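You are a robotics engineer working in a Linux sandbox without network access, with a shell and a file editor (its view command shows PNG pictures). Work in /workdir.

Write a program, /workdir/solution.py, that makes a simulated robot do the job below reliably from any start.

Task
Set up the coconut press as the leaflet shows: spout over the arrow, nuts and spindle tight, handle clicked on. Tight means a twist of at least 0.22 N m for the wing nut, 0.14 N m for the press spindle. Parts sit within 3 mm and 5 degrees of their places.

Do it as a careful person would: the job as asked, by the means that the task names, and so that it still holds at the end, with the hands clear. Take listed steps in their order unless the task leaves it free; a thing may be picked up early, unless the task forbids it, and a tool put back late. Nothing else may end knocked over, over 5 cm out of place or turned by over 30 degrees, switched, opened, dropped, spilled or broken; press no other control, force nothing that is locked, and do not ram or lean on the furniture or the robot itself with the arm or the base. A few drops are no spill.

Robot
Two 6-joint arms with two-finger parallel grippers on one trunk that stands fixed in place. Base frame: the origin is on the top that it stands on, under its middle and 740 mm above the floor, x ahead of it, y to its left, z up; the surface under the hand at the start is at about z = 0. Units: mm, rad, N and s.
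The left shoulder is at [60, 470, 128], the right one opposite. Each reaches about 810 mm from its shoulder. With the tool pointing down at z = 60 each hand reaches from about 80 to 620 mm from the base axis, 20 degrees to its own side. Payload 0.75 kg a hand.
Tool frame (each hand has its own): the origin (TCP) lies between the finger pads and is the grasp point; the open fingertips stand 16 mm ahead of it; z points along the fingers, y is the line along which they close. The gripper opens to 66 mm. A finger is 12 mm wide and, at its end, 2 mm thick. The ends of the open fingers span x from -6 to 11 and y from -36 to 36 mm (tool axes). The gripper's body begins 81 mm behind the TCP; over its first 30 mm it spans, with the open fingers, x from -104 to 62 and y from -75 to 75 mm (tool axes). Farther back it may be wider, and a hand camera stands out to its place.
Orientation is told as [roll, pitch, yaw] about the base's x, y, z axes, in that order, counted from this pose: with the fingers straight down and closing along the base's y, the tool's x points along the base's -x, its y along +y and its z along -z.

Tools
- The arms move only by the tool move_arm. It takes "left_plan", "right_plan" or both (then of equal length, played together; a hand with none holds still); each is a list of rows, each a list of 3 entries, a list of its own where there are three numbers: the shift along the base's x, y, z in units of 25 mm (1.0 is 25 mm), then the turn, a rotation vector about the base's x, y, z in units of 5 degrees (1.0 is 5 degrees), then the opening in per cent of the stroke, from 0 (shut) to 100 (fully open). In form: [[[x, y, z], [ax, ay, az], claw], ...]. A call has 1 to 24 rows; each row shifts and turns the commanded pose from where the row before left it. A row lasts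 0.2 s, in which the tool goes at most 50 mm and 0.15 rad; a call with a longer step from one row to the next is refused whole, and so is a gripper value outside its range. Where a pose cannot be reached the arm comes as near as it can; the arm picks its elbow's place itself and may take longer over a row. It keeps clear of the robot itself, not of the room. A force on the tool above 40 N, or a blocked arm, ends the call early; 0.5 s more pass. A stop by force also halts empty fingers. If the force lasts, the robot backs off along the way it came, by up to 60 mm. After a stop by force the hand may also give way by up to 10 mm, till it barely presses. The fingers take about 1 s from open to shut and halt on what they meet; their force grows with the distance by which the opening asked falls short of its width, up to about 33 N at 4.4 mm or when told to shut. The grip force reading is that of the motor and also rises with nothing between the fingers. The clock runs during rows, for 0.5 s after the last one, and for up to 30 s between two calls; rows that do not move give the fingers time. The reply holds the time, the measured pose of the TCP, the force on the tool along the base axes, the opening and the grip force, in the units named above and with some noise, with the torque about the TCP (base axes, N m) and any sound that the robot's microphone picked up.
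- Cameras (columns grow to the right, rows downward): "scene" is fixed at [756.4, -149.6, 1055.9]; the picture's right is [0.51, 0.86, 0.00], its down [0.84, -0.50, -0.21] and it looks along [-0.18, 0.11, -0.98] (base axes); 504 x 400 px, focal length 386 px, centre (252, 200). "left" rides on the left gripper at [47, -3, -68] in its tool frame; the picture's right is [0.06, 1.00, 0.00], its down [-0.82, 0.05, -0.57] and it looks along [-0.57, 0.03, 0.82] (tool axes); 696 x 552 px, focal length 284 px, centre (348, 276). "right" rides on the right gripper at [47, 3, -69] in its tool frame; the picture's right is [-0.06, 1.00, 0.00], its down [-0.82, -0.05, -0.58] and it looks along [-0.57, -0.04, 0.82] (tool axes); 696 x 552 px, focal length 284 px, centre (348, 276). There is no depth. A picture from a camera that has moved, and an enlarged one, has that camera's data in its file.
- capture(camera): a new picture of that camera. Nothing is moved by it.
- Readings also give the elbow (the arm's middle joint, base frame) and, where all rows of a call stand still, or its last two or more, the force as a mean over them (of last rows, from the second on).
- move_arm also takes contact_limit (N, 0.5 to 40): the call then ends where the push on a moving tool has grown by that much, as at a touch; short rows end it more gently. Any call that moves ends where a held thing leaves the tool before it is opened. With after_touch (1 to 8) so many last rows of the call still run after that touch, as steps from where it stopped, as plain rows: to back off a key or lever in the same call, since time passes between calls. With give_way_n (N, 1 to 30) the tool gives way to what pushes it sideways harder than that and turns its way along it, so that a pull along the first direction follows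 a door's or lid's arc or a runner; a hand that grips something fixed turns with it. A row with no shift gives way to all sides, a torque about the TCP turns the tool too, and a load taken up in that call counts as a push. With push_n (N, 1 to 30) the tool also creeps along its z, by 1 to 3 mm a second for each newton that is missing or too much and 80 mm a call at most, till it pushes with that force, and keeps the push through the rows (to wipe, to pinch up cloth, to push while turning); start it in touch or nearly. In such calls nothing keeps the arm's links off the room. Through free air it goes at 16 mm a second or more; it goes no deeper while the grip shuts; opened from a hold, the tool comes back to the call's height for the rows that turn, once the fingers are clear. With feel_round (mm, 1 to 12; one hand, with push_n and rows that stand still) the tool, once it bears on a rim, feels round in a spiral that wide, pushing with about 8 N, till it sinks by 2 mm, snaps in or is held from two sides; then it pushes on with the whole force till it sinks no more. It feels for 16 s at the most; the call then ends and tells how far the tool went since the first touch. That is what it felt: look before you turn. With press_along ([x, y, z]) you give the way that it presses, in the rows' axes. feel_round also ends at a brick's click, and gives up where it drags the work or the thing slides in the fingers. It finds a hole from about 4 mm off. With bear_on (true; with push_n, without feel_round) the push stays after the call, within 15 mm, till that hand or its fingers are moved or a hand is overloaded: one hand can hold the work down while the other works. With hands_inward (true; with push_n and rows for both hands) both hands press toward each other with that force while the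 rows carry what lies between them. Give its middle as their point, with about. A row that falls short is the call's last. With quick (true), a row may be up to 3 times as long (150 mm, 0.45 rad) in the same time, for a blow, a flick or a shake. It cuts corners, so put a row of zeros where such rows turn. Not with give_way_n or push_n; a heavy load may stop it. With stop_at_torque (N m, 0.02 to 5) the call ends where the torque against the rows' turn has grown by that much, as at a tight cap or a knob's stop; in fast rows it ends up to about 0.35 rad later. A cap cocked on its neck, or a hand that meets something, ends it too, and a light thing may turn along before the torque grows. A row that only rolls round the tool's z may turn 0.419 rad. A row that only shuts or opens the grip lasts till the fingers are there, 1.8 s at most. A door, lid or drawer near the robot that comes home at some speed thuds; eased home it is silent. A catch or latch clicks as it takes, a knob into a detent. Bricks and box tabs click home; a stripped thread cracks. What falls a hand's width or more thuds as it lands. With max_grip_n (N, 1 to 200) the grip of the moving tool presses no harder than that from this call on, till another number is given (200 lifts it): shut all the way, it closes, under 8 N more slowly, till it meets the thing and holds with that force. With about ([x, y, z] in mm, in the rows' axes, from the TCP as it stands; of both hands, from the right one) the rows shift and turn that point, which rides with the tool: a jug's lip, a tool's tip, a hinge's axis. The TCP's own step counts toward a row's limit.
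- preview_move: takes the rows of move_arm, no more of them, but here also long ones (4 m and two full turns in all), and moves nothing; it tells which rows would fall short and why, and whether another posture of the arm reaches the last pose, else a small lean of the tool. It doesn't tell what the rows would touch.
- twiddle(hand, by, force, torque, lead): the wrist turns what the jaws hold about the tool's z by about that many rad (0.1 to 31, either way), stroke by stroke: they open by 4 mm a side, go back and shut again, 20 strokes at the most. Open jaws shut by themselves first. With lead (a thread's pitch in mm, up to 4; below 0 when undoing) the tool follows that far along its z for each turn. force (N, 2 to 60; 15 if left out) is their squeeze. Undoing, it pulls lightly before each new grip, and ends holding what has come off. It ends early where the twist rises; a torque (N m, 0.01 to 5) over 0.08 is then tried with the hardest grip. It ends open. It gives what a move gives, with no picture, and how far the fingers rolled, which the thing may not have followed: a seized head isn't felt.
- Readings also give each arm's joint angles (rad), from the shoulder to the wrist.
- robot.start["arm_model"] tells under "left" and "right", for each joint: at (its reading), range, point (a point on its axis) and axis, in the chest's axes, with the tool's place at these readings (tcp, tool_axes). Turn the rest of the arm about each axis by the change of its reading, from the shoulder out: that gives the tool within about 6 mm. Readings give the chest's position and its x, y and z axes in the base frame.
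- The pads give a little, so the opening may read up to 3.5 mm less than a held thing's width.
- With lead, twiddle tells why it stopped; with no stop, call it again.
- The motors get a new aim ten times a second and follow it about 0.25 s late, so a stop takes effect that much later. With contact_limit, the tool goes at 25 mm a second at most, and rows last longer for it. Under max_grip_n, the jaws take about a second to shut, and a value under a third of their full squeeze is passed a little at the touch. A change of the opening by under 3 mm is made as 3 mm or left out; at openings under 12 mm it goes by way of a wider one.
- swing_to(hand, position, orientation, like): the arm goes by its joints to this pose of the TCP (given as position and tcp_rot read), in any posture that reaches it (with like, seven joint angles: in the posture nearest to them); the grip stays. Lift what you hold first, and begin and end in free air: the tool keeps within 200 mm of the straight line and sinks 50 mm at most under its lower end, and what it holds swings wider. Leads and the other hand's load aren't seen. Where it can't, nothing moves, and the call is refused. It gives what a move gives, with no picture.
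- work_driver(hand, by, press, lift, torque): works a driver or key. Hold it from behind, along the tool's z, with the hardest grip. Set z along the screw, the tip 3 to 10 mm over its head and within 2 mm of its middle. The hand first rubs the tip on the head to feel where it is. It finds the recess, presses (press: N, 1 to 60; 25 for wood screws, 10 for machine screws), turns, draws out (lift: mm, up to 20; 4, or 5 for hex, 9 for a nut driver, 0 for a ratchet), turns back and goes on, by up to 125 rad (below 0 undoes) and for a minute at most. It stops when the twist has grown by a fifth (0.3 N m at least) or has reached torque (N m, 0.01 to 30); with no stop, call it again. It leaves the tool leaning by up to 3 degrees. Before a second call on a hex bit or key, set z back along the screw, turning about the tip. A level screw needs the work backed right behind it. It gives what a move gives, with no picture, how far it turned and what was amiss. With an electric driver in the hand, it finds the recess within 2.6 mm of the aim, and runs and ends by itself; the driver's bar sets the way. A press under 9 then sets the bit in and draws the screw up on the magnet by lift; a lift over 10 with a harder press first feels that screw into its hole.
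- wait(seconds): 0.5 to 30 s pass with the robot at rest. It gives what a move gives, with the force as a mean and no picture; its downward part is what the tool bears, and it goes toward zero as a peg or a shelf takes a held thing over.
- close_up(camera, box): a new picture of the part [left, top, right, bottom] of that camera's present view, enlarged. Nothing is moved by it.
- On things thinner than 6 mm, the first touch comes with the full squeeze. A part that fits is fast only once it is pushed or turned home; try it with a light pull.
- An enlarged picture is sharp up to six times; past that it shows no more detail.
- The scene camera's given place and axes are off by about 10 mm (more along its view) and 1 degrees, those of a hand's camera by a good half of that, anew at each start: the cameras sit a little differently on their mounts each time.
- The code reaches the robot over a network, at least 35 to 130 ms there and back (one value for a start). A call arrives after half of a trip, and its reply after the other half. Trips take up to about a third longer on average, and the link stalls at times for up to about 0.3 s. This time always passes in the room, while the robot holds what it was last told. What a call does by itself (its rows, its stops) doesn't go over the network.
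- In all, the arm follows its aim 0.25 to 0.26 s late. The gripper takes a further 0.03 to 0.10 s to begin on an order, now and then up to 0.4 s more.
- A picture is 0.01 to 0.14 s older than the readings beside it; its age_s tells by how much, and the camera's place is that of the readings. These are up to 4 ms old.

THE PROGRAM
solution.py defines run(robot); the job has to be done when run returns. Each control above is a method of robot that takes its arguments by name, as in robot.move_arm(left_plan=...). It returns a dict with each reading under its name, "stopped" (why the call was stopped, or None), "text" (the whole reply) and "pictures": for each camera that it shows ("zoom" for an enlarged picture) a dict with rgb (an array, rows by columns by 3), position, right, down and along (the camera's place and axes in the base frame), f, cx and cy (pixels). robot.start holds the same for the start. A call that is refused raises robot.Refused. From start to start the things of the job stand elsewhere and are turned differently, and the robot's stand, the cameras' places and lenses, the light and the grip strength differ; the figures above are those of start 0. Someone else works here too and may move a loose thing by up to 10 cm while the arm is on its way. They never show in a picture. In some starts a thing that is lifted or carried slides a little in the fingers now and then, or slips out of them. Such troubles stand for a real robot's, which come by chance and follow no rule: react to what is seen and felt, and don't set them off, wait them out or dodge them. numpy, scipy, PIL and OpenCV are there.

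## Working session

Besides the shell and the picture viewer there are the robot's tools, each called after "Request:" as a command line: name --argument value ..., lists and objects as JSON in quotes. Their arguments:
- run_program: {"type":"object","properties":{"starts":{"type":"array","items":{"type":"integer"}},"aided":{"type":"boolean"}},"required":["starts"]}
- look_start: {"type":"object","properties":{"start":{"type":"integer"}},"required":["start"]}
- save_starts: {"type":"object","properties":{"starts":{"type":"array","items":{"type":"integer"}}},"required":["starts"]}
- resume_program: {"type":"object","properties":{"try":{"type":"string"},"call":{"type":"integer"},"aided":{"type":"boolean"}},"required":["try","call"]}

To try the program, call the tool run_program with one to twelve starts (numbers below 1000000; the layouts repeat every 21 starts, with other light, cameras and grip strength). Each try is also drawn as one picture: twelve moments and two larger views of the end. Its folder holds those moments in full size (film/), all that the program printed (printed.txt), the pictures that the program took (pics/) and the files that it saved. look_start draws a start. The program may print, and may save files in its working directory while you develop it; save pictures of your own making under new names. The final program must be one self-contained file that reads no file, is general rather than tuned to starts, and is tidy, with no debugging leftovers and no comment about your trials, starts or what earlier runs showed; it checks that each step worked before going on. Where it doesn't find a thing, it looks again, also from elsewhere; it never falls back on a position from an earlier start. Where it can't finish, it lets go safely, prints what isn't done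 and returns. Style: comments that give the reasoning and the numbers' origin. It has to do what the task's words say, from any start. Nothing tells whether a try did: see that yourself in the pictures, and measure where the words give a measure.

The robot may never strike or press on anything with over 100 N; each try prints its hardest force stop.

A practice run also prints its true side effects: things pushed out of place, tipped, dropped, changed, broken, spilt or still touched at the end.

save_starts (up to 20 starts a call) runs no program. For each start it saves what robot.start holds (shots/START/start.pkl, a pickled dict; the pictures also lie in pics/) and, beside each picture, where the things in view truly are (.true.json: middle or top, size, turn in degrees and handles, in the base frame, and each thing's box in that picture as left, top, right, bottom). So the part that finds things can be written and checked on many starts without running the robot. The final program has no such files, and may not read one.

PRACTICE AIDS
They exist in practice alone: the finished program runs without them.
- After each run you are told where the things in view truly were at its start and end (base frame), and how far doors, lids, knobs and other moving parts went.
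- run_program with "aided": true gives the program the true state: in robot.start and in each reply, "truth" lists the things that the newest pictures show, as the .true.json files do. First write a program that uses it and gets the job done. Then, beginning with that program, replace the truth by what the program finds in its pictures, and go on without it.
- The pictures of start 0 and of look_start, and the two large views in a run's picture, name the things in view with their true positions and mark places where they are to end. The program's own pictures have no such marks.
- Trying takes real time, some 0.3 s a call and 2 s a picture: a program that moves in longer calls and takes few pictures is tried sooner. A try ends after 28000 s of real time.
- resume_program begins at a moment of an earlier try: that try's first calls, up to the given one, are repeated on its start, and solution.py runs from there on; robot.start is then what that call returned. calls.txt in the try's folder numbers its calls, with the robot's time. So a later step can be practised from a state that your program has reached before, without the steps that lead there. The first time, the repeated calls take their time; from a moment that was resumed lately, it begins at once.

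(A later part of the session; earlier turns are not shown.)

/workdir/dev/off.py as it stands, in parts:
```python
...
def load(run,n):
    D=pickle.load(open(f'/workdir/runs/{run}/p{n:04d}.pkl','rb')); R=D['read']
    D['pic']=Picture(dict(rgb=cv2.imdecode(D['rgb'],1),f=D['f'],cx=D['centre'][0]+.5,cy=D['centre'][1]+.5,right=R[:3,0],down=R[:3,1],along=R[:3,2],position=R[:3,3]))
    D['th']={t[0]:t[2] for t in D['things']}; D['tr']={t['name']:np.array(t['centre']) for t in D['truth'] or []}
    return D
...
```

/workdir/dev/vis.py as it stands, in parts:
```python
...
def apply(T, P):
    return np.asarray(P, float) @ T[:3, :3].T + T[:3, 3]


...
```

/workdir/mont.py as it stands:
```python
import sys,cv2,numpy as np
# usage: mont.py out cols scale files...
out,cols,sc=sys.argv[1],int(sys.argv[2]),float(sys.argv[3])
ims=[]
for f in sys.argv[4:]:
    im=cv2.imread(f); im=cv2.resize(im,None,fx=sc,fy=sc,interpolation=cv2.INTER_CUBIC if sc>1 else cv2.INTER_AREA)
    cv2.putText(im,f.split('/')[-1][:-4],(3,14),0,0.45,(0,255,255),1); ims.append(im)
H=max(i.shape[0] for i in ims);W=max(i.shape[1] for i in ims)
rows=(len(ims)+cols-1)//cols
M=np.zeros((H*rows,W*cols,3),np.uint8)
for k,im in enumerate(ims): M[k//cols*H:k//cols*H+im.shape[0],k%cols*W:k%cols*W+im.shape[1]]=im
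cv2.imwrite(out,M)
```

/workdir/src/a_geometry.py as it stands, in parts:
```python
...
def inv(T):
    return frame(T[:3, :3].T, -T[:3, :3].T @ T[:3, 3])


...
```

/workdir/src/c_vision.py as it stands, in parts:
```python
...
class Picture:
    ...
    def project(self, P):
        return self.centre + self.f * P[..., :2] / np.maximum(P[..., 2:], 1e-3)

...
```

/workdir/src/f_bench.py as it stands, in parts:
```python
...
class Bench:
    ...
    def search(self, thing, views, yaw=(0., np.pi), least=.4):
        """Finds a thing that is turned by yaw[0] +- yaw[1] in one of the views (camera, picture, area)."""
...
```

View /workdir/tmp/m.png

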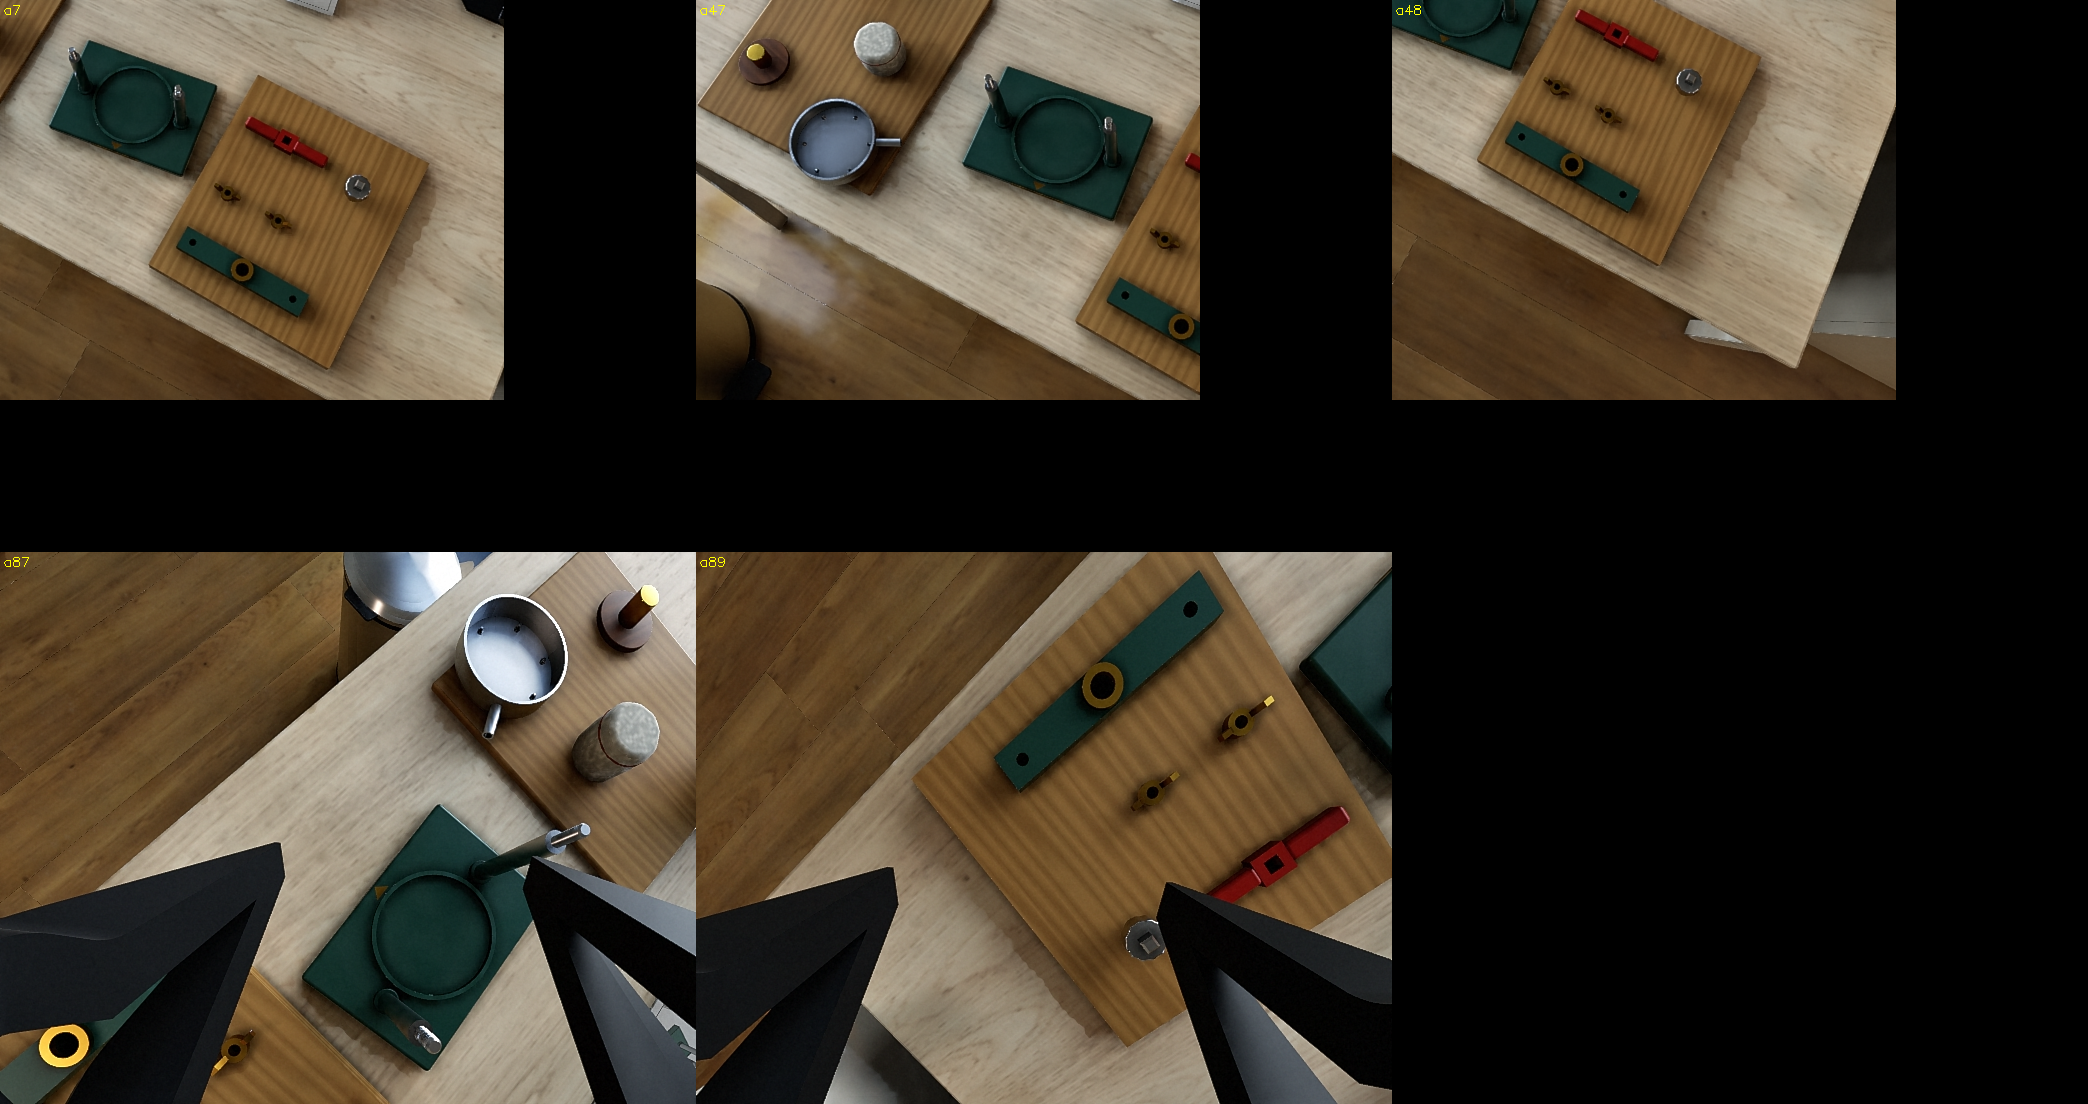

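```bash
cd /workdir; grep -h "^Mishap" runs/03[34]*/printed.txt runs/040*/printed.txt | cut -c1-90 | sort | uniq -c; sed -n '/^def basket_shape/,/^def leaflet_shape/p' src/b_shapes.py | head -90; grep -E "^(51[0-9]) " runs/040_start15/trace.txt; cd dev; cat > t1.py <<'E'
from off import *
D=load('040_start15',517); cv2.imwrite(f'/workdir/tmp/a517.png',D['pic'].rgb[:,:,::-1]); print([t for t in D['truth'] if t['name'] in('wing nut','coconut press base')])
for n in range(519,572):
    try: D=load('040_start15',n)
    except FileNotFoundError: continue
    uv=D['pic'].project(apply(inv(D['campose']),(320,210,8)))
    if (uv>0).all() and (uv<D['pic'].size).all(): print(n,D['cam'],uv,D['pic'].f,[(t['centre'],t['yaw'],t['tilt']) for t in D['truth'] if t['name']=='wing nut']); cv2.imwrite(f'/workdir/tmp/b{n}.png',D['pic'].rgb[:,:,::-1])
E
rm -f ../tmp/b*.png; python t1.py; cd ..; python mont.py tmp/m.png 3 1 tmp/a517.png tmp/b5*.png
```

```text
      3 Mishap: the arms were stopped in row 2 (right hand): the held thing left the tool; the com
      5 Mishap: the basket cannot be brought to its place in this grip.
      2 Mishap: the basket is not where it was.
      1 Mishap: the beam is not where it was.
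      3 Mishap: the bundle does not sit right.
      1 Mishap: the bundle is not where it was.
     12 Mishap: the bundle is out of reach.
      5 Mishap: the fingers missed the wing nut.
      2 Mishap: the left arm finds no free way.
      1 Mishap: the pan cannot be brought to its place in this grip.
      2 Mishap: the pan does not sit right.
      1 Mishap: the pan is not where it was.
      5 Mishap: the right arm finds no free way.
      1 Mishap: the right arm was stopped in row 6 (right hand): the held thing left the tool; the
      1 Mishap: the wing nut is not in the hand as it was.
      1 Mishap: the wing nut is not where it was.
      5 Mishap: the wing nut is out of reach.
      5 Mishap: the wing nut was not found.
def basket_shape():
    s = Shape()
    s.cylinder(36, 0, 70, bore=33)
    return s


def bundle_shape():
    s = Shape()
    s.cylinder(28, 8, 46.5, foot=False, top=False)
    s.tube(24, 0, 54)
    s.ring(28.4, 42)
    s.ring(28, 54.5, fillet=8.)
    return s


def plate_shape():
    s = Shape()
    s.cylinder(32, 1, 7, top=False, foot=False)
    s.ring(32, 7.6, fillet=1.)
    s.cylinder(11.1, 7.6, 35, top=False)
    s.ring(11.1, 36, fillet=1.)
    return s


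def beam_shape():
    s = Shape()
    s.block((-88, -15, 0), (88, 15, BEAM_HIGH))
    s.cylinder(14, BEAM_HIGH, 24, bore=8.4)
    for x in (-POST_X, POST_X):
        s.ring(4.4, BEAM_HIGH, x=x)
    return s


def nut_shape():
    s = Shape()
    s.cylinder(9, 0, 11, bore=4.3)
    for sign in (1, -1):
        wing = [(19 * sign, 12), (19 * sign, 22), (13 * sign, 22), (7 * sign, 11)]
        for y in (-2, 2):
            s.path(*[(x, y, z) for x, z in wing])
        for x, z in wing[1:3]:
            s.path((x, -2, z), (x, 2, z))
        s.hull([(x, y, z) for x, z in wing + [(8.5 * sign, 2)] for y in (-2, 2)])
    return s


def spindle_shape():
    s = Shape()
    s.cylinder(6.9, 0, 33.4, top=False, foot=False)
    s.cylinder(8, 33.4, 56, top=False)
    s.cylinder(15.75, 56, 73, top=False)
    s.ring(15.75, 74, fillet=1.)
    s.block((-5, -5, 74), (5, 5, 85.5))
    s.rectangle(5, 5, 74)
    s.rectangle(3.4, 3.4, 88)
    s.box((-3.4, -3.4, 80), (3.4, 3.4, 88))
    return s


def handle_shape():
    s = Shape()
    s.block((-13, -12, 0), (13, 12, 16))
    s.rectangle(5.5, 5.5, 16)
    s.block((13.3, -7.8, 0), (60, 7.8, 15.4), 3.)
    s.block((-60, -7.8, 0), (-13.3, 7.8, 15.4), 3.)
    return s


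def slab_shape(height):
    """The board and the rack."""
    s = Shape()
    s.block((-130, -150, 0), (130, 150, height))
    return s


def leaflet_shape():
510 left rows 1 p [383.   94.5 196.7] f [ 4.2 -5.3  1. ] tq [0.07, 0.01, 0.03] gap 36.8 29.7
511 left rows 1 p [382.4  92.8 192. ] f [ 2.  -3.7  0.7] tq [0.09, 0.0, 0.0] gap 36.8 29.7
513 left rows 1 p [382.6  94.6 185.4] f [-4.1  4.  -2.2] tq [-0.05, -0.03, 0.01] gap 37.0 29.8
514 left rows 1 p [383.4  93.7 189.4] f [ 2.5 -0.7  0.2] tq [0.04, 0.07, 0.0] gap 36.8 29.8
515 left rows 6 p [384.4  92.9 184. ] f [ 0.9 -1.4  4.6] tq [-0.05, 0.05, 0.05] gap 36.8 30.0
518 left rows 6 p [382.9  94.  182.4] f [-2.1  1.9  0.4] tq [0.02, 0.01, 0.04] gap 0.0 0.1
[{'name': 'coconut press base', 'centre': [379.0, 25.0, 80.0], 'size': [200.0, 140.0, 160.0], 'yaw': 88.0, 'tilt': 0, 'foot_top_z': [0.0, 160.0]}, {'name': 'wing nut', 'centre': [383.0, 97.0, 172.0], 'size': [38.0, 18.0, 22.0], 'yaw': 46.0, 'tilt': 0, 'foot_top_z': [161.0, 183.0]}, {'name': 'wing nut', 'centre': [376.0, -47.0, 162.0], 'size': [38.0, 18.0, 22.0], 'yaw': 10.0, 'tilt': 0, 'foot_top_z': [151.0, 173.0]}]
525 scene [374.7 269.3] 1161.4 [([320.0, 210.0, 8.0], 96.0, 90), ([376.0, -47.0, 162.0], 10.0, 0)]
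527 scene [336.9 339.7] 886.7 [([320.0, 210.0, 8.0], 96.0, 90), ([376.0, -47.0, 162.0], 10.0, 0)]
528 scene [261.4  76.9] 720.0 [([320.0, 210.0, 8.0], 96.0, 90), ([376.0, -47.0, 162.0], 10.0, 0)]
531 scene [348.6   0.2] 891.1 [([320.0, 210.0, 8.0], 96.0, 90), ([376.0, -47.0, 162.0], 10.0, 0)]
535 left [149.1 410.4] 569.1 [([320.0, 210.0, 8.0], 96.0, 90), ([376.0, -47.0, 162.0], 10.0, 0)]
549 left [303.8 523. ] 447.1 [([320.0, 210.0, 8.0], 96.0, 90), ([376.0, -47.0, 162.0], 10.0, 0)]
555 left [577.6 273.1] 440.5 [([320.0, 210.0, 8.0], 96.0, 90), ([376.0, -47.0, 162.0], 10.0, 0)]
```

View /workdir/tmp/m.png

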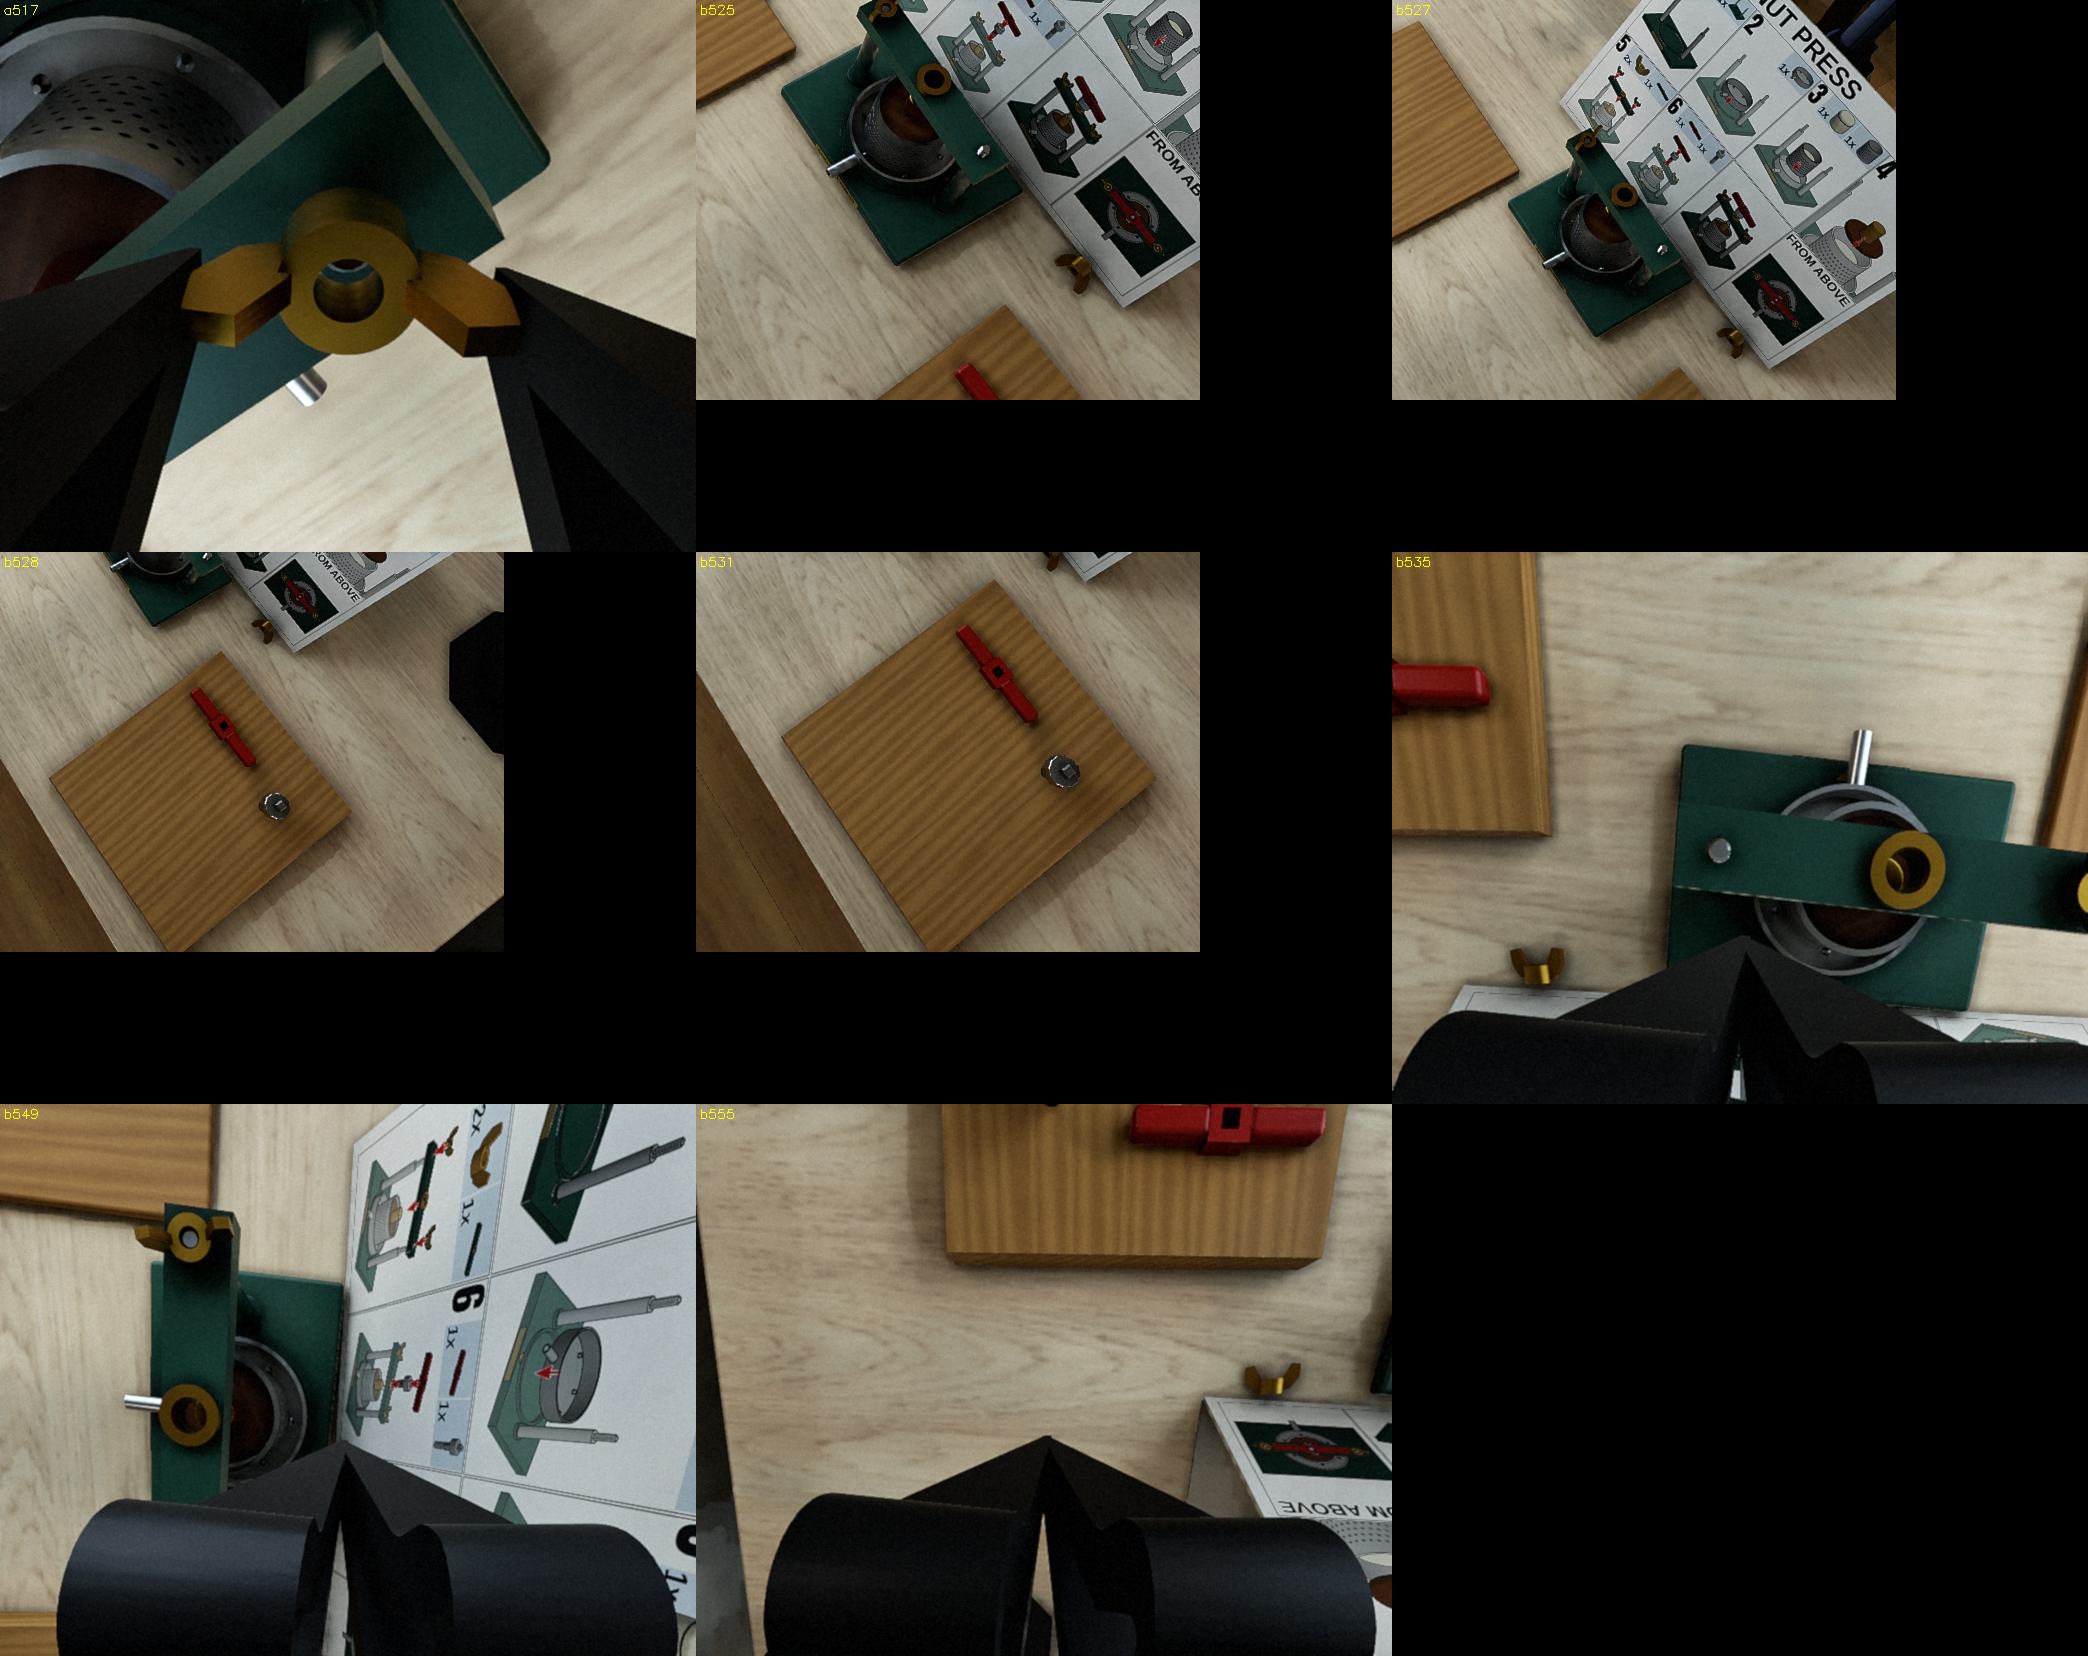

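```bash
cd /workdir; for s in 1 14 15 16 17 18 19 21 23 26; do echo "--- $s"; awk '/take /{name=$3; printf "\n%s: ",name} /\] [rl] tilt/{ if ($10<20 || name=="bundle") printf "%s(%s,%s) ",$2,$8,$10} /pressed/{printf "P%s ",$3}' runs/040_start$s/printed.txt | grep -v "^bundle"; done; echo; sed -n '/\[212\]/,/\[301\]/p' runs/040_start19/printed.txt | cut -c1-150
```

```text
--- 1

pan: r(1.6,11.0) r(0.5,0.3) 
basket: r(0.8,10.8) r(0.5,0.9) 
plate: r(0.6,-0.1) r(0.7,-0.1) 
beam: P6 l(1.2,0.3) r(0.7,0.7) 
wing: l(0.3,13.0) P4 l(0.2,7.8) 
wing: l(0.4,15.3) P4 l(0.1,7.4) 
spindle: P4 l(0.6,11.8) 
handle: l(0.3,1.0) P20 
--- 14

pan: r(0.5,8.9) r(1.2,0.8) 
basket: r(0.6,10.0) r(1.0,-0.1) 
plate: r(1.9,1.1) r(0.4,0.2) 
beam: P6 l(0.2,-0.4) r(0.5,-0.5) 
wing: l(0.3,16.3) P4 l(0.3,7.6) 
wing: 
wing: l(0.4,16.9) P4 l(0.7,7.3) 
spindle: P4 l(0.5,11.4) 
handle: l(0.9,18.4) l(0.2,1.1) P20 
--- 15

pan: r(1.1,5.7) r(1.7,-0.9) 
pan: r(1.0,10.8) r(2.5,2.1) r(0.8,10.9) P4 r(2.1,-0.9) r(0.5,-0.4) 
basket: r(0.9,11.0) r(1.8,2.0) r(0.7,1.6) 
plate: r(1.8,-0.1) r(0.4,-0.1) 
beam: P6 l(1.4,2.4) r(1.1,2.6) P6 l(0.3,1.2) r(0.6,1.3) 
wing: l(1.4,15.3) P4 l(0.2,7.6) 
wing: l(1.4,15.1) P4 l(0.5,9.4) P4 
--- 16

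pan: r(0.4,5.6) r(1.3,-0.6) 
pan: l(0.5,10.5) l(0.8,0.7) 
basket: r(1.2,12.7) r(1.6,0.5) r(0.5,0.3) 
plate: r(0.4,0.2) 
beam: P6 l(0.3,0.1) r(0.2,0.4) 
wing: l(0.1,13.7) P4 l(0.4,7.5) 
wing: l(1.3,15.3) P4 l(0.1,7.8) 
spindle: P4 l(0.4,11.4) 
handle: l(0.4,19.6) l(0.4,1.7) P20 
--- 17

pan: r(0.3,4.9) r(1.1,0.2) 
pan: r(1.2,10.1) r(0.8,-0.2) 
basket: r(0.6,9.5) r(1.7,0.1) r(0.4,-0.0) 
plate: r(0.6,19.4) r(1.2,0.7) r(1.9,3.0) r(0.4,2.2) 
beam: P6 l(0.4,0.8) r(0.4,1.7) 
wing: l(0.4,15.7) P4 l(0.2,7.5) 
wing: l(1.1,14.6) P4 l(0.6,7.6) 
spindle: P4 l(0.7,11.5) 
handle: l(0.1,18.9) P4 l(0.7,2.2) P20 
--- 18

pan: r(0.9,7.7) r(0.9,0.6) 
pan: l(1.4,9.9) l(1.5,2.0) l(0.8,11.3) P4 l(2.1,0.6) l(0.8,0.9) 
basket: 
basket: r(1.1,11.1) r(1.1,0.9) 
plate: P4 r(2.3,0.4) r(0.9,1.6) 
beam: P6 l(0.7,0.2) r(0.4,0.8) 
wing: l(0.7,15.0) P4 l(0.7,7.1) 
wing: l(1.3,15.8) P4 l(0.1,7.5) 
spindle: P4 l(0.9,11.6) 
handle: l(1.1,0.9) P20 
--- 19

pan: r(0.4,6.1) r(0.6,-0.0) 
pan: r(0.1,11.3) r(1.4,3.9) r(0.5,11.3) P4 r(1.7,5.6) P4 r(9.6,9.1) r(0.7,12.7) l(0.4,12.1) r(1.6,3.8) l(1.7,3.5) r(1.3,10.2) l(1.3,9.7) P4 r(1.1,2.3) l(1.0,2.3) P4 r(1.5,3.6) l(1.4,3.7) r(1.5,11.6) l(1.9,11.2) r(1.2,2.5) l(1.4,1.6) r(1.1,1.8) l(1.1,1.3) 
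basket: r(0.9,13.5) r(1.5,0.7) r(0.6,0.7) 
plate: r(0.3,0.2) 
beam: P6 l(1.1,-0.0) r(1.1,-0.3) 
wing: l(1.6,16.0) P4 l(0.1,7.8) 
--- 21

pan: r(0.9,12.4) r(1.4,0.5) r(1.1,0.7) 
basket: r(1.0,12.7) r(0.7,0.3) r(0.6,0.3) 
plate: r(0.6,0.2) 
beam: P6 l(1.3,-0.8) r(0.4,-0.3) 
wing: l(1.1,13.3) P4 l(0.5,5.9) 
wing: l(0.8,16.5) P4 l(0.1,7.3) 
spindle: l(0.3,11.3) 
handle: l(0.6,3.6) l(0.9,3.5) P20 
--- 23

pan: r(0.5,7.4) r(0.6,0.4) 
pan: r(1.7,12.8) r(1.1,-0.2) r(1.0,0.0) 
basket: r(0.7,12.1) r(1.2,-0.0) 
plate: r(0.8,19.8) r(1.0,0.1) 
beam: P6 l(1.1,0.7) r(0.5,0.8) 
wing: l(0.8,13.7) P4 l(0.5,7.6) 
wing: l(0.9,15.7) P4 l(0.1,8.0) 
spindle: l(0.5,11.5) 
handle: l(1.3,19.4) l(0.6,3.7) P20 
--- 26

pan: r(1.6,5.0) r(1.8,-0.3) 
pan: r(1.4,11.2) r(1.4,-0.1) r(0.8,0.1) 
basket: r(0.5,12.6) r(0.4,-0.2) 
plate: r(0.8,-0.0) 
beam: P6 l(0.9,-0.6) r(0.8,-0.4) 
wing: l(0.6,16.4) P4 l(0.6,7.2) 
wing: l(1.2,14.8) P4 l(0.2,7.4) 
spindle: l(0.1,10.9) 
handle: l(0.6,19.3) l(0.6,1.8) P20 

   [212] right sees pan 0.65 n141 moved [-0.7 -0.4  2.8] [3.  0.2 1.4] err [ 3.8 -0.1  1.2] yaw -0.3 tilt 1.1/0
   gap 1.0 32.8
   [217] r tilt 0.9 yaw -0.2 off 1.3 h 145.8 xy [ 0.9 -0.8] f [4.3 7.6 1.2]
   [222] r tilt 0.4 yaw 0.3 off 0.1 h 11.3 xy [0.1 0.2] f [ 1.3  2.8 -3.1]
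   [229] r tilt 1.1 yaw -0.4 off 1.4 h 3.9 xy [ 1.1 -1.1] f [-0.1  0.5  0.9]
   [233] r tilt 0.1 yaw -0.0 off 0.5 h 11.3 xy [ 0.5 -0.1] f [-0.3 -1.9 -2.9]
   [237] pressed 4 {'feel_round': 3}
   [238] r tilt 1.4 yaw -6.3 off 1.7 h 5.6 xy [ 1.9 -0.4] f [-2.2 -2.9 -2.4]
   [240] pressed 4 {'feel_round': 3}
   [241] r tilt 4.7 yaw -6.9 off 9.6 h 9.1 xy [ 8.4 -6.5] f [-2.4 -3.9 -1.4]
   [247] r tilt 0.7 yaw -0.3 off 0.7 h 12.7 xy [ 0.4 -0.5] f [-0.4 -1.5 -1.2]
   [248] left sees pan 0.77 n286 moved [ 0.8  0.5 -0.2] [ 0.5  1.8 -1.2] err [0.6 0.3 0.5] yaw 0.7 tilt 1.3/1
   [248] l tilt 1.3 yaw -0.3 off 0.4 h 12.1 xy [ 0.  -0.1] f [-0.4 -1.5 -1.2]
   [258] r tilt 1.5 yaw -0.2 off 1.6 h 3.8 xy [ 1.4 -1.3] f [1.7 2.3 1. ]
   [259] l tilt 1.2 yaw -0.2 off 1.7 h 3.5 xy [ 1.4 -1.3] f [1.7 2.3 1. ]
   [265] r tilt 0.1 yaw 0.5 off 1.3 h 10.2 xy [1.  0.9] f [ 2.   4.1 -1.4]
   [266] l tilt 0.7 yaw 0.6 off 1.3 h 9.7 xy [0.9 1. ] f [ 2.   4.1 -1.4]
   [276] pressed 4 {'feel_round': 3}
   [277] r tilt 1.8 yaw -1.1 off 1.1 h 2.3 xy [0.3 0.8] f [ 1.7  4.  -0.7]
   [278] l tilt 1.9 yaw -1.2 off 1.0 h 2.3 xy [0.6 0.6] f [ 1.7  4.  -0.7]
   [280] pressed 4 {'feel_round': 3}
   [281] r tilt 3.3 yaw -2.8 off 1.5 h 3.6 xy [0.4 0.8] f [2.3 2.8 0.6]
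   [282] l tilt 3.4 yaw -2.9 off 1.4 h 3.7 xy [0.6 0.6] f [2.3 2.8 0.6]
   [284] r tilt 0.9 yaw 0.6 off 1.5 h 11.6 xy [-0.9  1. ] f [-1.9 -5.  -1.3]
   [285] l tilt 0.5 yaw 0.5 off 1.9 h 11.2 xy [-1.3  1.3] f [-1.9 -5.  -1.3]
   [292] r tilt 1.9 yaw -0.4 off 1.2 h 2.5 xy [ 1.4 -0.6] f [-0.8 -3.1  1.3]
   [293] l tilt 1.0 yaw -0.2 off 1.4 h 1.6 xy [ 1.6 -0.3] f [-0.8 -3.1  1.3]
   [297] r tilt 1.5 yaw -0.2 off 1.1 h 1.8 xy [ 1.3 -0.3] f [ 0.5  2.5 -1. ]
   [298] l tilt 0.8 yaw -0.1 off 1.1 h 1.3 xy [ 1.2 -0.2] f [ 0.5  2.5 -1. ]
   [301] right sees pan 0.79 n289 moved [ 0.2 -0.9  2. ] [ 0.9 -1.7 -0. ] err [-7.5 11.8  0.6] yaw 60.1 tilt 0.4/0
```

```bash
cd /workdir; for s in 1 14 16; do sed -n '/take spindle/,/SEATED/p' runs/040_start$s/printed.txt | grep -v "sees base" | cut -c1-150; done; sed -n '/^53[0-9] /p;/^54[0-5] /p' runs/040_start1/trace.txt; echo; for s in 16 26; do sed -n '/take spindle/,/== 8sp/p' runs/040_start$s/printed.txt | tail -9 | cut -c1-260; done
```

```text
[505] take spindle left lean 20/0 at [493.9 399.6   5. ]
   [509] left sees spindle 0.72 n200 moved [-0.   0.4  1.4] [-1.2  1.4  0.2] err [ 0.2 -3.1  0.1] yaw -0.4 tilt 0.2/0
   [523] left sees spindle 0.64 n151 moved [ 0.2 -2.9  0.5] [ 3.  -0.2  0.6] err [-0.6 -2.9  0. ] yaw 0.2 tilt 2.0/3
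   gap 31.0 32.9
   [528] l tilt 0.7 yaw 0.0 off 2.4 h 53.0 xy [0.2 2.4] f [ 3.  -5.1  0.2]
   [533] l tilt 0.2 yaw 0.0 off 1.0 h 48.5 xy [-0.1 -1.1] f [-1.   3.1 -3.3]
   [539] left sees spindle 0.65 n142 moved [-0.   1.5 -0. ] [-1.6 -0.   0.1] err [-1.6 -1.7  0.1] yaw -0.5 tilt 0.9/1
   [539] l tilt 1.1 yaw 0.0 off 1.6 h 50.6 xy [-2.1 -1.1] f [-2.9  4.5 -4.2]
   [544] pressed 4 {'feel_round': 3}
   [545] left sees spindle 0.65 n128 moved [ 0.8  3.1 -0. ] [-3.1  0.8  0. ] err [-2.3 -1.7  0.1] yaw -0.5 tilt 0.4/0
   [545] l tilt 0.4 yaw 0.0 off 0.6 h 11.8 xy [-0.5 -0.2] f [ 0.1 -1.9 -1.9]
   [548] SEATED spindle tilt 0.6 yaw 0.0 off 0.3 h 11.6 xy [-0.5 -0.3] TRUE rel [  1.   1. 170.] yaw -58.0 tilt 0
[547] take spindle left lean 20/0 at [469.6 396.2   5. ]
   [551] left sees spindle 0.73 n202 moved [ 0.1  0.2 -2.3] [-0.2  2.   0.4] err [-0.5  0.9  0.2] yaw 0.1 tilt 0.2/0
   [557] left sees spindle 0.68 n148 moved [-0.5 -1.7 -0.2] [2.2 0.2 0. ] err [-1.3  1.1  0.1] yaw -0.2 tilt 1.2/2
   gap 31.1 33.3
   [562] l tilt 0.4 yaw 0.0 off 1.6 h 50.5 xy [-1.6  0.7] f [-0.1 -0.7 -5. ]
   [566] l tilt 0.2 yaw 0.0 off 0.7 h 48.0 xy [-0.1  0.7] f [ 1.9 -3.8 -0.9]
   [576] l tilt 0.8 yaw 0.0 off 1.2 h 49.2 xy [-0.2 -1.5] f [-2.   3.1 -3.9]
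   [580] pressed 4 {'feel_round': 3}
   [581] left sees spindle 0.62 n130 moved [ 0.6  2.7 -0.6] [-2.8  0.6  0.1] err [-1.7  1.1 -0.6] yaw -0.3 tilt 0.4/0
   [581] l tilt 0.7 yaw 0.0 off 0.5 h 11.4 xy [-0.2 -0.5] f [ 1.6 -2.1  0.8]
   [584] SEATED spindle tilt 0.6 yaw 0.0 off 0.3 h 11.5 xy [-0.2 -0.4] TRUE rel [  0.   0. 170.] yaw -58.0 tilt 0
[607] take spindle left lean 20/0 at [490.3 398.6   5. ]
   [612] left sees spindle 0.71 n210 moved [0.5 0.  0.8] [-0.4  1.7  0.6] err [-1.1 -0.3  0.3] yaw -0.1 tilt 0.3/0
   gap 31.1 33.3
   [631] l tilt 0.2 yaw 0.0 off 1.9 h 53.7 xy [ 0.6 -1.7] f [ 3.5 -5.8  0.5]
   [634] l tilt 0.2 yaw 0.0 off 0.4 h 49.0 xy [-0.5  0.1] f [ 0.8 -2.5  0. ]
   [643] l tilt 0.3 yaw 0.0 off 1.5 h 48.7 xy [1.3 0.4] f [-1.3  1.2 -3.3]
   [647] pressed 4 {'feel_round': 3}
   [648] left sees spindle 0.68 n142 moved [ 2.5 -0.7  1. ] [0.7 3.4 0.3] err [-0.5 -0.6 -0.2] yaw -0.8 tilt 0.5/0
   [648] l tilt 0.4 yaw 0.0 off 0.4 h 11.4 xy [0.5 0.5] f [ 1.7 -0.6 -3.5]
   [651] SEATED spindle tilt 0.7 yaw 0.0 off 0.5 h 11.5 xy [0.9 0.4] TRUE rel [  1.   0. 170.] yaw 29.0 tilt 0
530 left rows 1 p [352.2  27.8 234.9] f [ 2.2 -2.8 -1.1] tq [0.09, -0.02, -0.04] gap 31.0 33.1
531 left rows 1 p [350.4  29.5 234.3] f [-0.6  0.  -2.1] tq [-0.05, -0.02, 0.03] gap 31.0 33.7
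532 left rows 1 p [350.7  29.4 234.3] f [-1.   3.1 -3.3] tq [0.01, 0.04, -0.04] gap 31.0 32.6
534 left rows 1 p [351.8  27.9 230.1] f [-0.9  1.2 -1.2] tq [0.05, 0.01, 0.0] gap 31.0 33.0
535 left rows 3 p [352.8  28.6 225.4] f [ 3.9 -5.7  1. ] tq [0.09, 0.01, -0.06] gap 31.0 33.2
536 left rows 5 p [353.2  28.9 215.7] f [ 2.8 -4.2  0.4] tq [0.06, 0.1, 0.03] gap 31.0 32.9
537 left rows 1 p [351.8  30.2 231.2] f [-3.8  4.9 -4.8] tq [-0.05, -0.03, -0.06] gap 31.0 33.4
538 left rows 1 p [351.7  30.3 236. ] f [-2.9  4.5 -4.2] tq [-0.01, 0.0, 0.0] gap 31.0 32.8
540 left rows 1 p [353.6  28.2 233.9] f [ 4.8 -5.5  1.4] tq [0.04, 0.01, -0.03] gap 31.0 33.6
541 left rows 1 p [353.   29.5 229.4] f [ 1.8 -2.5 -1. ] tq [-0.04, -0.03, -0.01] gap 31.0 33.2
542 left rows 1 p [352.5  30.1 230.9] f [ 2.3 -1.8 -3.4] tq [0.02, -0.03, -0.07] gap 31.0 33.1
543 left rows 6 p [352.   30.5 196.8] f [-0.8 -2.9 -5.8] tq [-0.32, -0.09, -0.04] gap 31.0 33.3

   [719] left sees base 0.52 n126 moved [-0.   0.1  0.1] [-0.1 -0.   0.3] err [-0.9 -1.  -0. ] yaw 0.4 tilt 0.0/0
   [719] SEATED spindle tilt 0.6 yaw 0.0 off 0.6 h 2.4 xy [-0.1  1. ] TRUE rel [  0.   0. 161.] yaw 79.0 tilt 0
   [742] SEATED spindle tilt 0.7 yaw 0.0 off 0.5 h -0.7 xy [-0.1  1.1] TRUE rel [  0.   0. 158.] yaw 79.0 tilt 0
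   [745] STOPPED stopped in row 3 (left hand): the torque grew by the amount asked; the commanded pose is now the measured one
   stroke False q5 -0.29 twist -0.08 gap 31.1
   [748] SEATED spindle tilt 0.8 yaw 0.0 off 0.4 h -0.8 xy [0.1 1. ] TRUE rel [  0.   0. 158.] yaw 51.0 tilt 0
   [748] tighten drag 0.08: 0.17/30.4 0.26/30.4 0.30/30.4 0.26/30.4 0.32/30.4 0.28/30.4 0.34/30.4 0.34/30.4 0.28/30.7 0.33/30.7 0.39/30.7 -> True lean 0
   [772] SEATED spindle tilt 0.6 yaw 0.0 off 0.5 h -0.6 xy [0.5 0.9] TRUE rel [  0.   0. 158.] yaw 31.0 tilt 0
== 8spindle done at call 773, sim 1152s real 1604s
   [649] SEATED spindle tilt 0.4 yaw 0.0 off 0.1 h 4.7 xy [ 0.1 -0.3] TRUE rel [  0.   0. 164.] yaw -9.0 tilt 0
   [671] SEATED spindle tilt 0.3 yaw 0.0 off 0.1 h 1.7 xy [-0.  -0.2] TRUE rel [  0.   0. 161.] yaw -10.0 tilt 0
   [689] SEATED spindle tilt 0.5 yaw 0.0 off 0.1 h -1.3 xy [ 0.4 -0.2] TRUE rel [  0.   0. 158.] yaw -4.0 tilt 0
   [691] STOPPED stopped in row 4 (left hand): the torque grew by the amount asked; the commanded pose is now the measured one
   stroke False q5 -0.09 twist -0.12 gap 30.9
   [694] SEATED spindle tilt 0.6 yaw 0.0 off 0.3 h -1.2 xy [ 0.6 -0.5] TRUE rel [  0.   0. 158.] yaw -44.0 tilt 0
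   [694] tighten drag 0.07: 0.22/30.3 0.21/30.3 0.26/30.3 0.27/30.3 0.28/30.3 0.31/30.3 0.28/30.3 0.21/30.6 0.32/30.6 0.38/30.6 -> True lean 1
   [717] SEATED spindle tilt 0.1 yaw 0.0 off 0.3 h -1.2 xy [-0.2 -0.4] TRUE rel [  0.   0. 158.] yaw -60.0 tilt 0
== 8spindle done at call 718, sim 1126s real 1576s
```

```bash
cd /workdir/dev; cat > t1.py <<'E'
from off import *
import os,re
for s in (1,14,15,16,17,18,19,21,23,26):
    run=f'040_start{s}'; txt=open(f'/workdir/runs/{run}/printed.txt').read()
    a,b,c=[int(re.search(k+r' done at call (\d+)',txt)[1]) for k in ('2basket','3bundle','4plate')]
    print('---',s,a,b,c); last=None
    for f in sorted(glob.glob(f'/workdir/runs/{run}/p*.pkl')):
        n=int(f[-8:-4])
        if n<a: continue
        D=pickle.load(open(f,'rb')); tr={t['name']:np.array(t['centre']) for t in D['truth']}; th={t[0]:t[2] for t in D['things']}
        if 'grated coconut bundle' in tr and 'coconut press base' in tr:
            r=tr['grated coconut bundle']-tr['coconut press base']+(0,0,80); k=tr.get('pierced basket',np.full(3,np.nan))-tr['coconut press base']
            e=(th['bundle']-th['base'])[:2,3]
            if norm(r[:2])<20 and r[2]<60 and (last is None or n<=b or norm(r-last)>0): print('  ',n,r,'basket',k[:2],'est before',e); last=r
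    print('   final est',(th['bundle']-th['base'])[:2,3],(th['basket']-th['base'])[:2,3])
E
python t1.py
```

```text
--- 1 139 196 232
   169 [-2. -4. 50.] basket [-1.  0.] est before [-0. -0.]
   183 [-1. -3. 50.] basket [-1.  0.] est before [-0. -0.]
   196 [ 0. -1. 50.] basket [-1.  0.] est before [-0. -0.]
   225 [ 0.  0. 50.] basket [-1. -1.] est before [-0.4 -0.7]
   final est [-0.4 -0.7] [-1.1 -0.6]
--- 14 144 223 256
   176 [ 3. -3. 50.] basket [1. 0.] est before [ 0. -0.]
   194 [ 3. -1. 50.] basket [1. 0.] est before [ 0. -0.]
   208 [ 2.  0. 50.] basket [1. 0.] est before [ 0. -0.]
   223 [ 2.  1. 50.] basket [1. 1.] est before [ 0. -0.]
   458 [ 1.  1. 50.] basket [-1.  0.] est before [1.4 0.3]
   final est [1.4 0.4] [0.7 0.2]
--- 15 192 262 296
   232 [-3.  2. 50.] basket [0. 2.] est before [-0. -0.]
   248 [-2.  2. 50.] basket [0. 2.] est before [-0. -0.]
   262 [ 0.  3. 50.] basket [0. 2.] est before [-0. -0.]
   525 [-1.  3. 50.] basket [-1.  0.] est before [-1.4  1.7]
   final est [-1.4  1.7] [-0.4  1. ]
--- 16 181 274 308
   241 [ 3.  1. 50.] basket [0. 0.] est before [-0.  0.]
   254 [ 2.  1. 50.] basket [0. 0.] est before [-0.  0.]
   266 [ 2.  2. 50.] basket [0. 1.] est before [-0.  0.]
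   274 [ 2.  2. 50.] basket [0. 1.] est before [-0.  0.]
   final est [1.4 0.8] [-0.2  0.2]
--- 17 200 269 310
   245 [-2. -4. 50.] basket [-2.  0.] est before [0. 0.]
   257 [-2. -3. 50.] basket [-2.  0.] est before [0. 0.]
   269 [-1. -2. 50.] basket [-1.  0.] est before [0. 0.]
   final est [ 0.3 -1.5] [-0.3 -0. ]
--- 18 211 285 335
   257 [ 0. -3. 50.] basket [1. 0.] est before [-0.  0.]
   270 [ 1. -2. 50.] basket [1. 0.] est before [-0.  0.]
   285 [ 2.  0. 50.] basket [1. 0.] est before [-0.  0.]
   329 [ 3. -1. 50.] basket [0. 1.] est before [ 1.8 -0.3]
   668 [ 3. -2. 50.] basket [-1.  0.] est before [ 1.7 -0.3]
   final est [ 1.7 -0.3] [ 0.4 -0.1]
--- 19 348 391 428
   376 [ 0. -3. 50.] basket [0. 0.] est before [ 0. -0.]
   391 [ 1. -1. 50.] basket [0. 0.] est before [ 0. -0.]
   final est [ 0.3 -1.7] [-0.2 -0.2]
--- 21 150 200 228
   186 [-2. -4. 50.] basket [ 0. -2.] est before [0. 0.]
   200 [-1. -2. 50.] basket [ 0. -2.] est before [0. 0.]
   224 [ 0. -2. 50.] basket [ 0. -1.] est before [-1.  -1.8]
   228 [-1. -3. 50.] basket [ 0. -1.] est before [-1.1 -1.8]
   362 [ 0. -2. 50.] basket [0. 0.] est before [-1.1 -1.8]
   475 [-1. -2. 50.] basket [0. 0.] est before [-1.1 -1.8]
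   575 [ 0. -2. 50.] basket [0. 0.] est before [-1.1 -1.8]
   final est [-1.1 -1.8] [-0.1 -0.9]
--- 23 180 227 257
   210 [-4. -1. 50.] basket [0. 0.] est before [0. 0.]
   227 [-1.  0. 50.] basket [0. 0.] est before [0. 0.]
   final est [-0.6  0.2] [0.5 0.1]
--- 26 172 244 280
   219 [-3. -4. 50.] basket [ 0. -2.] est before [-0.  0.]
   232 [-2. -2. 50.] basket [ 0. -2.] est before [-0.  0.]
   244 [-1. -2. 50.] basket [ 0. -2.] est before [-0.  0.]
   479 [-2. -2. 50.] basket [-1. -1.] est before [-1.4 -0.9]
   final est [-1.4 -0.9] [-0.3 -1. ]
```

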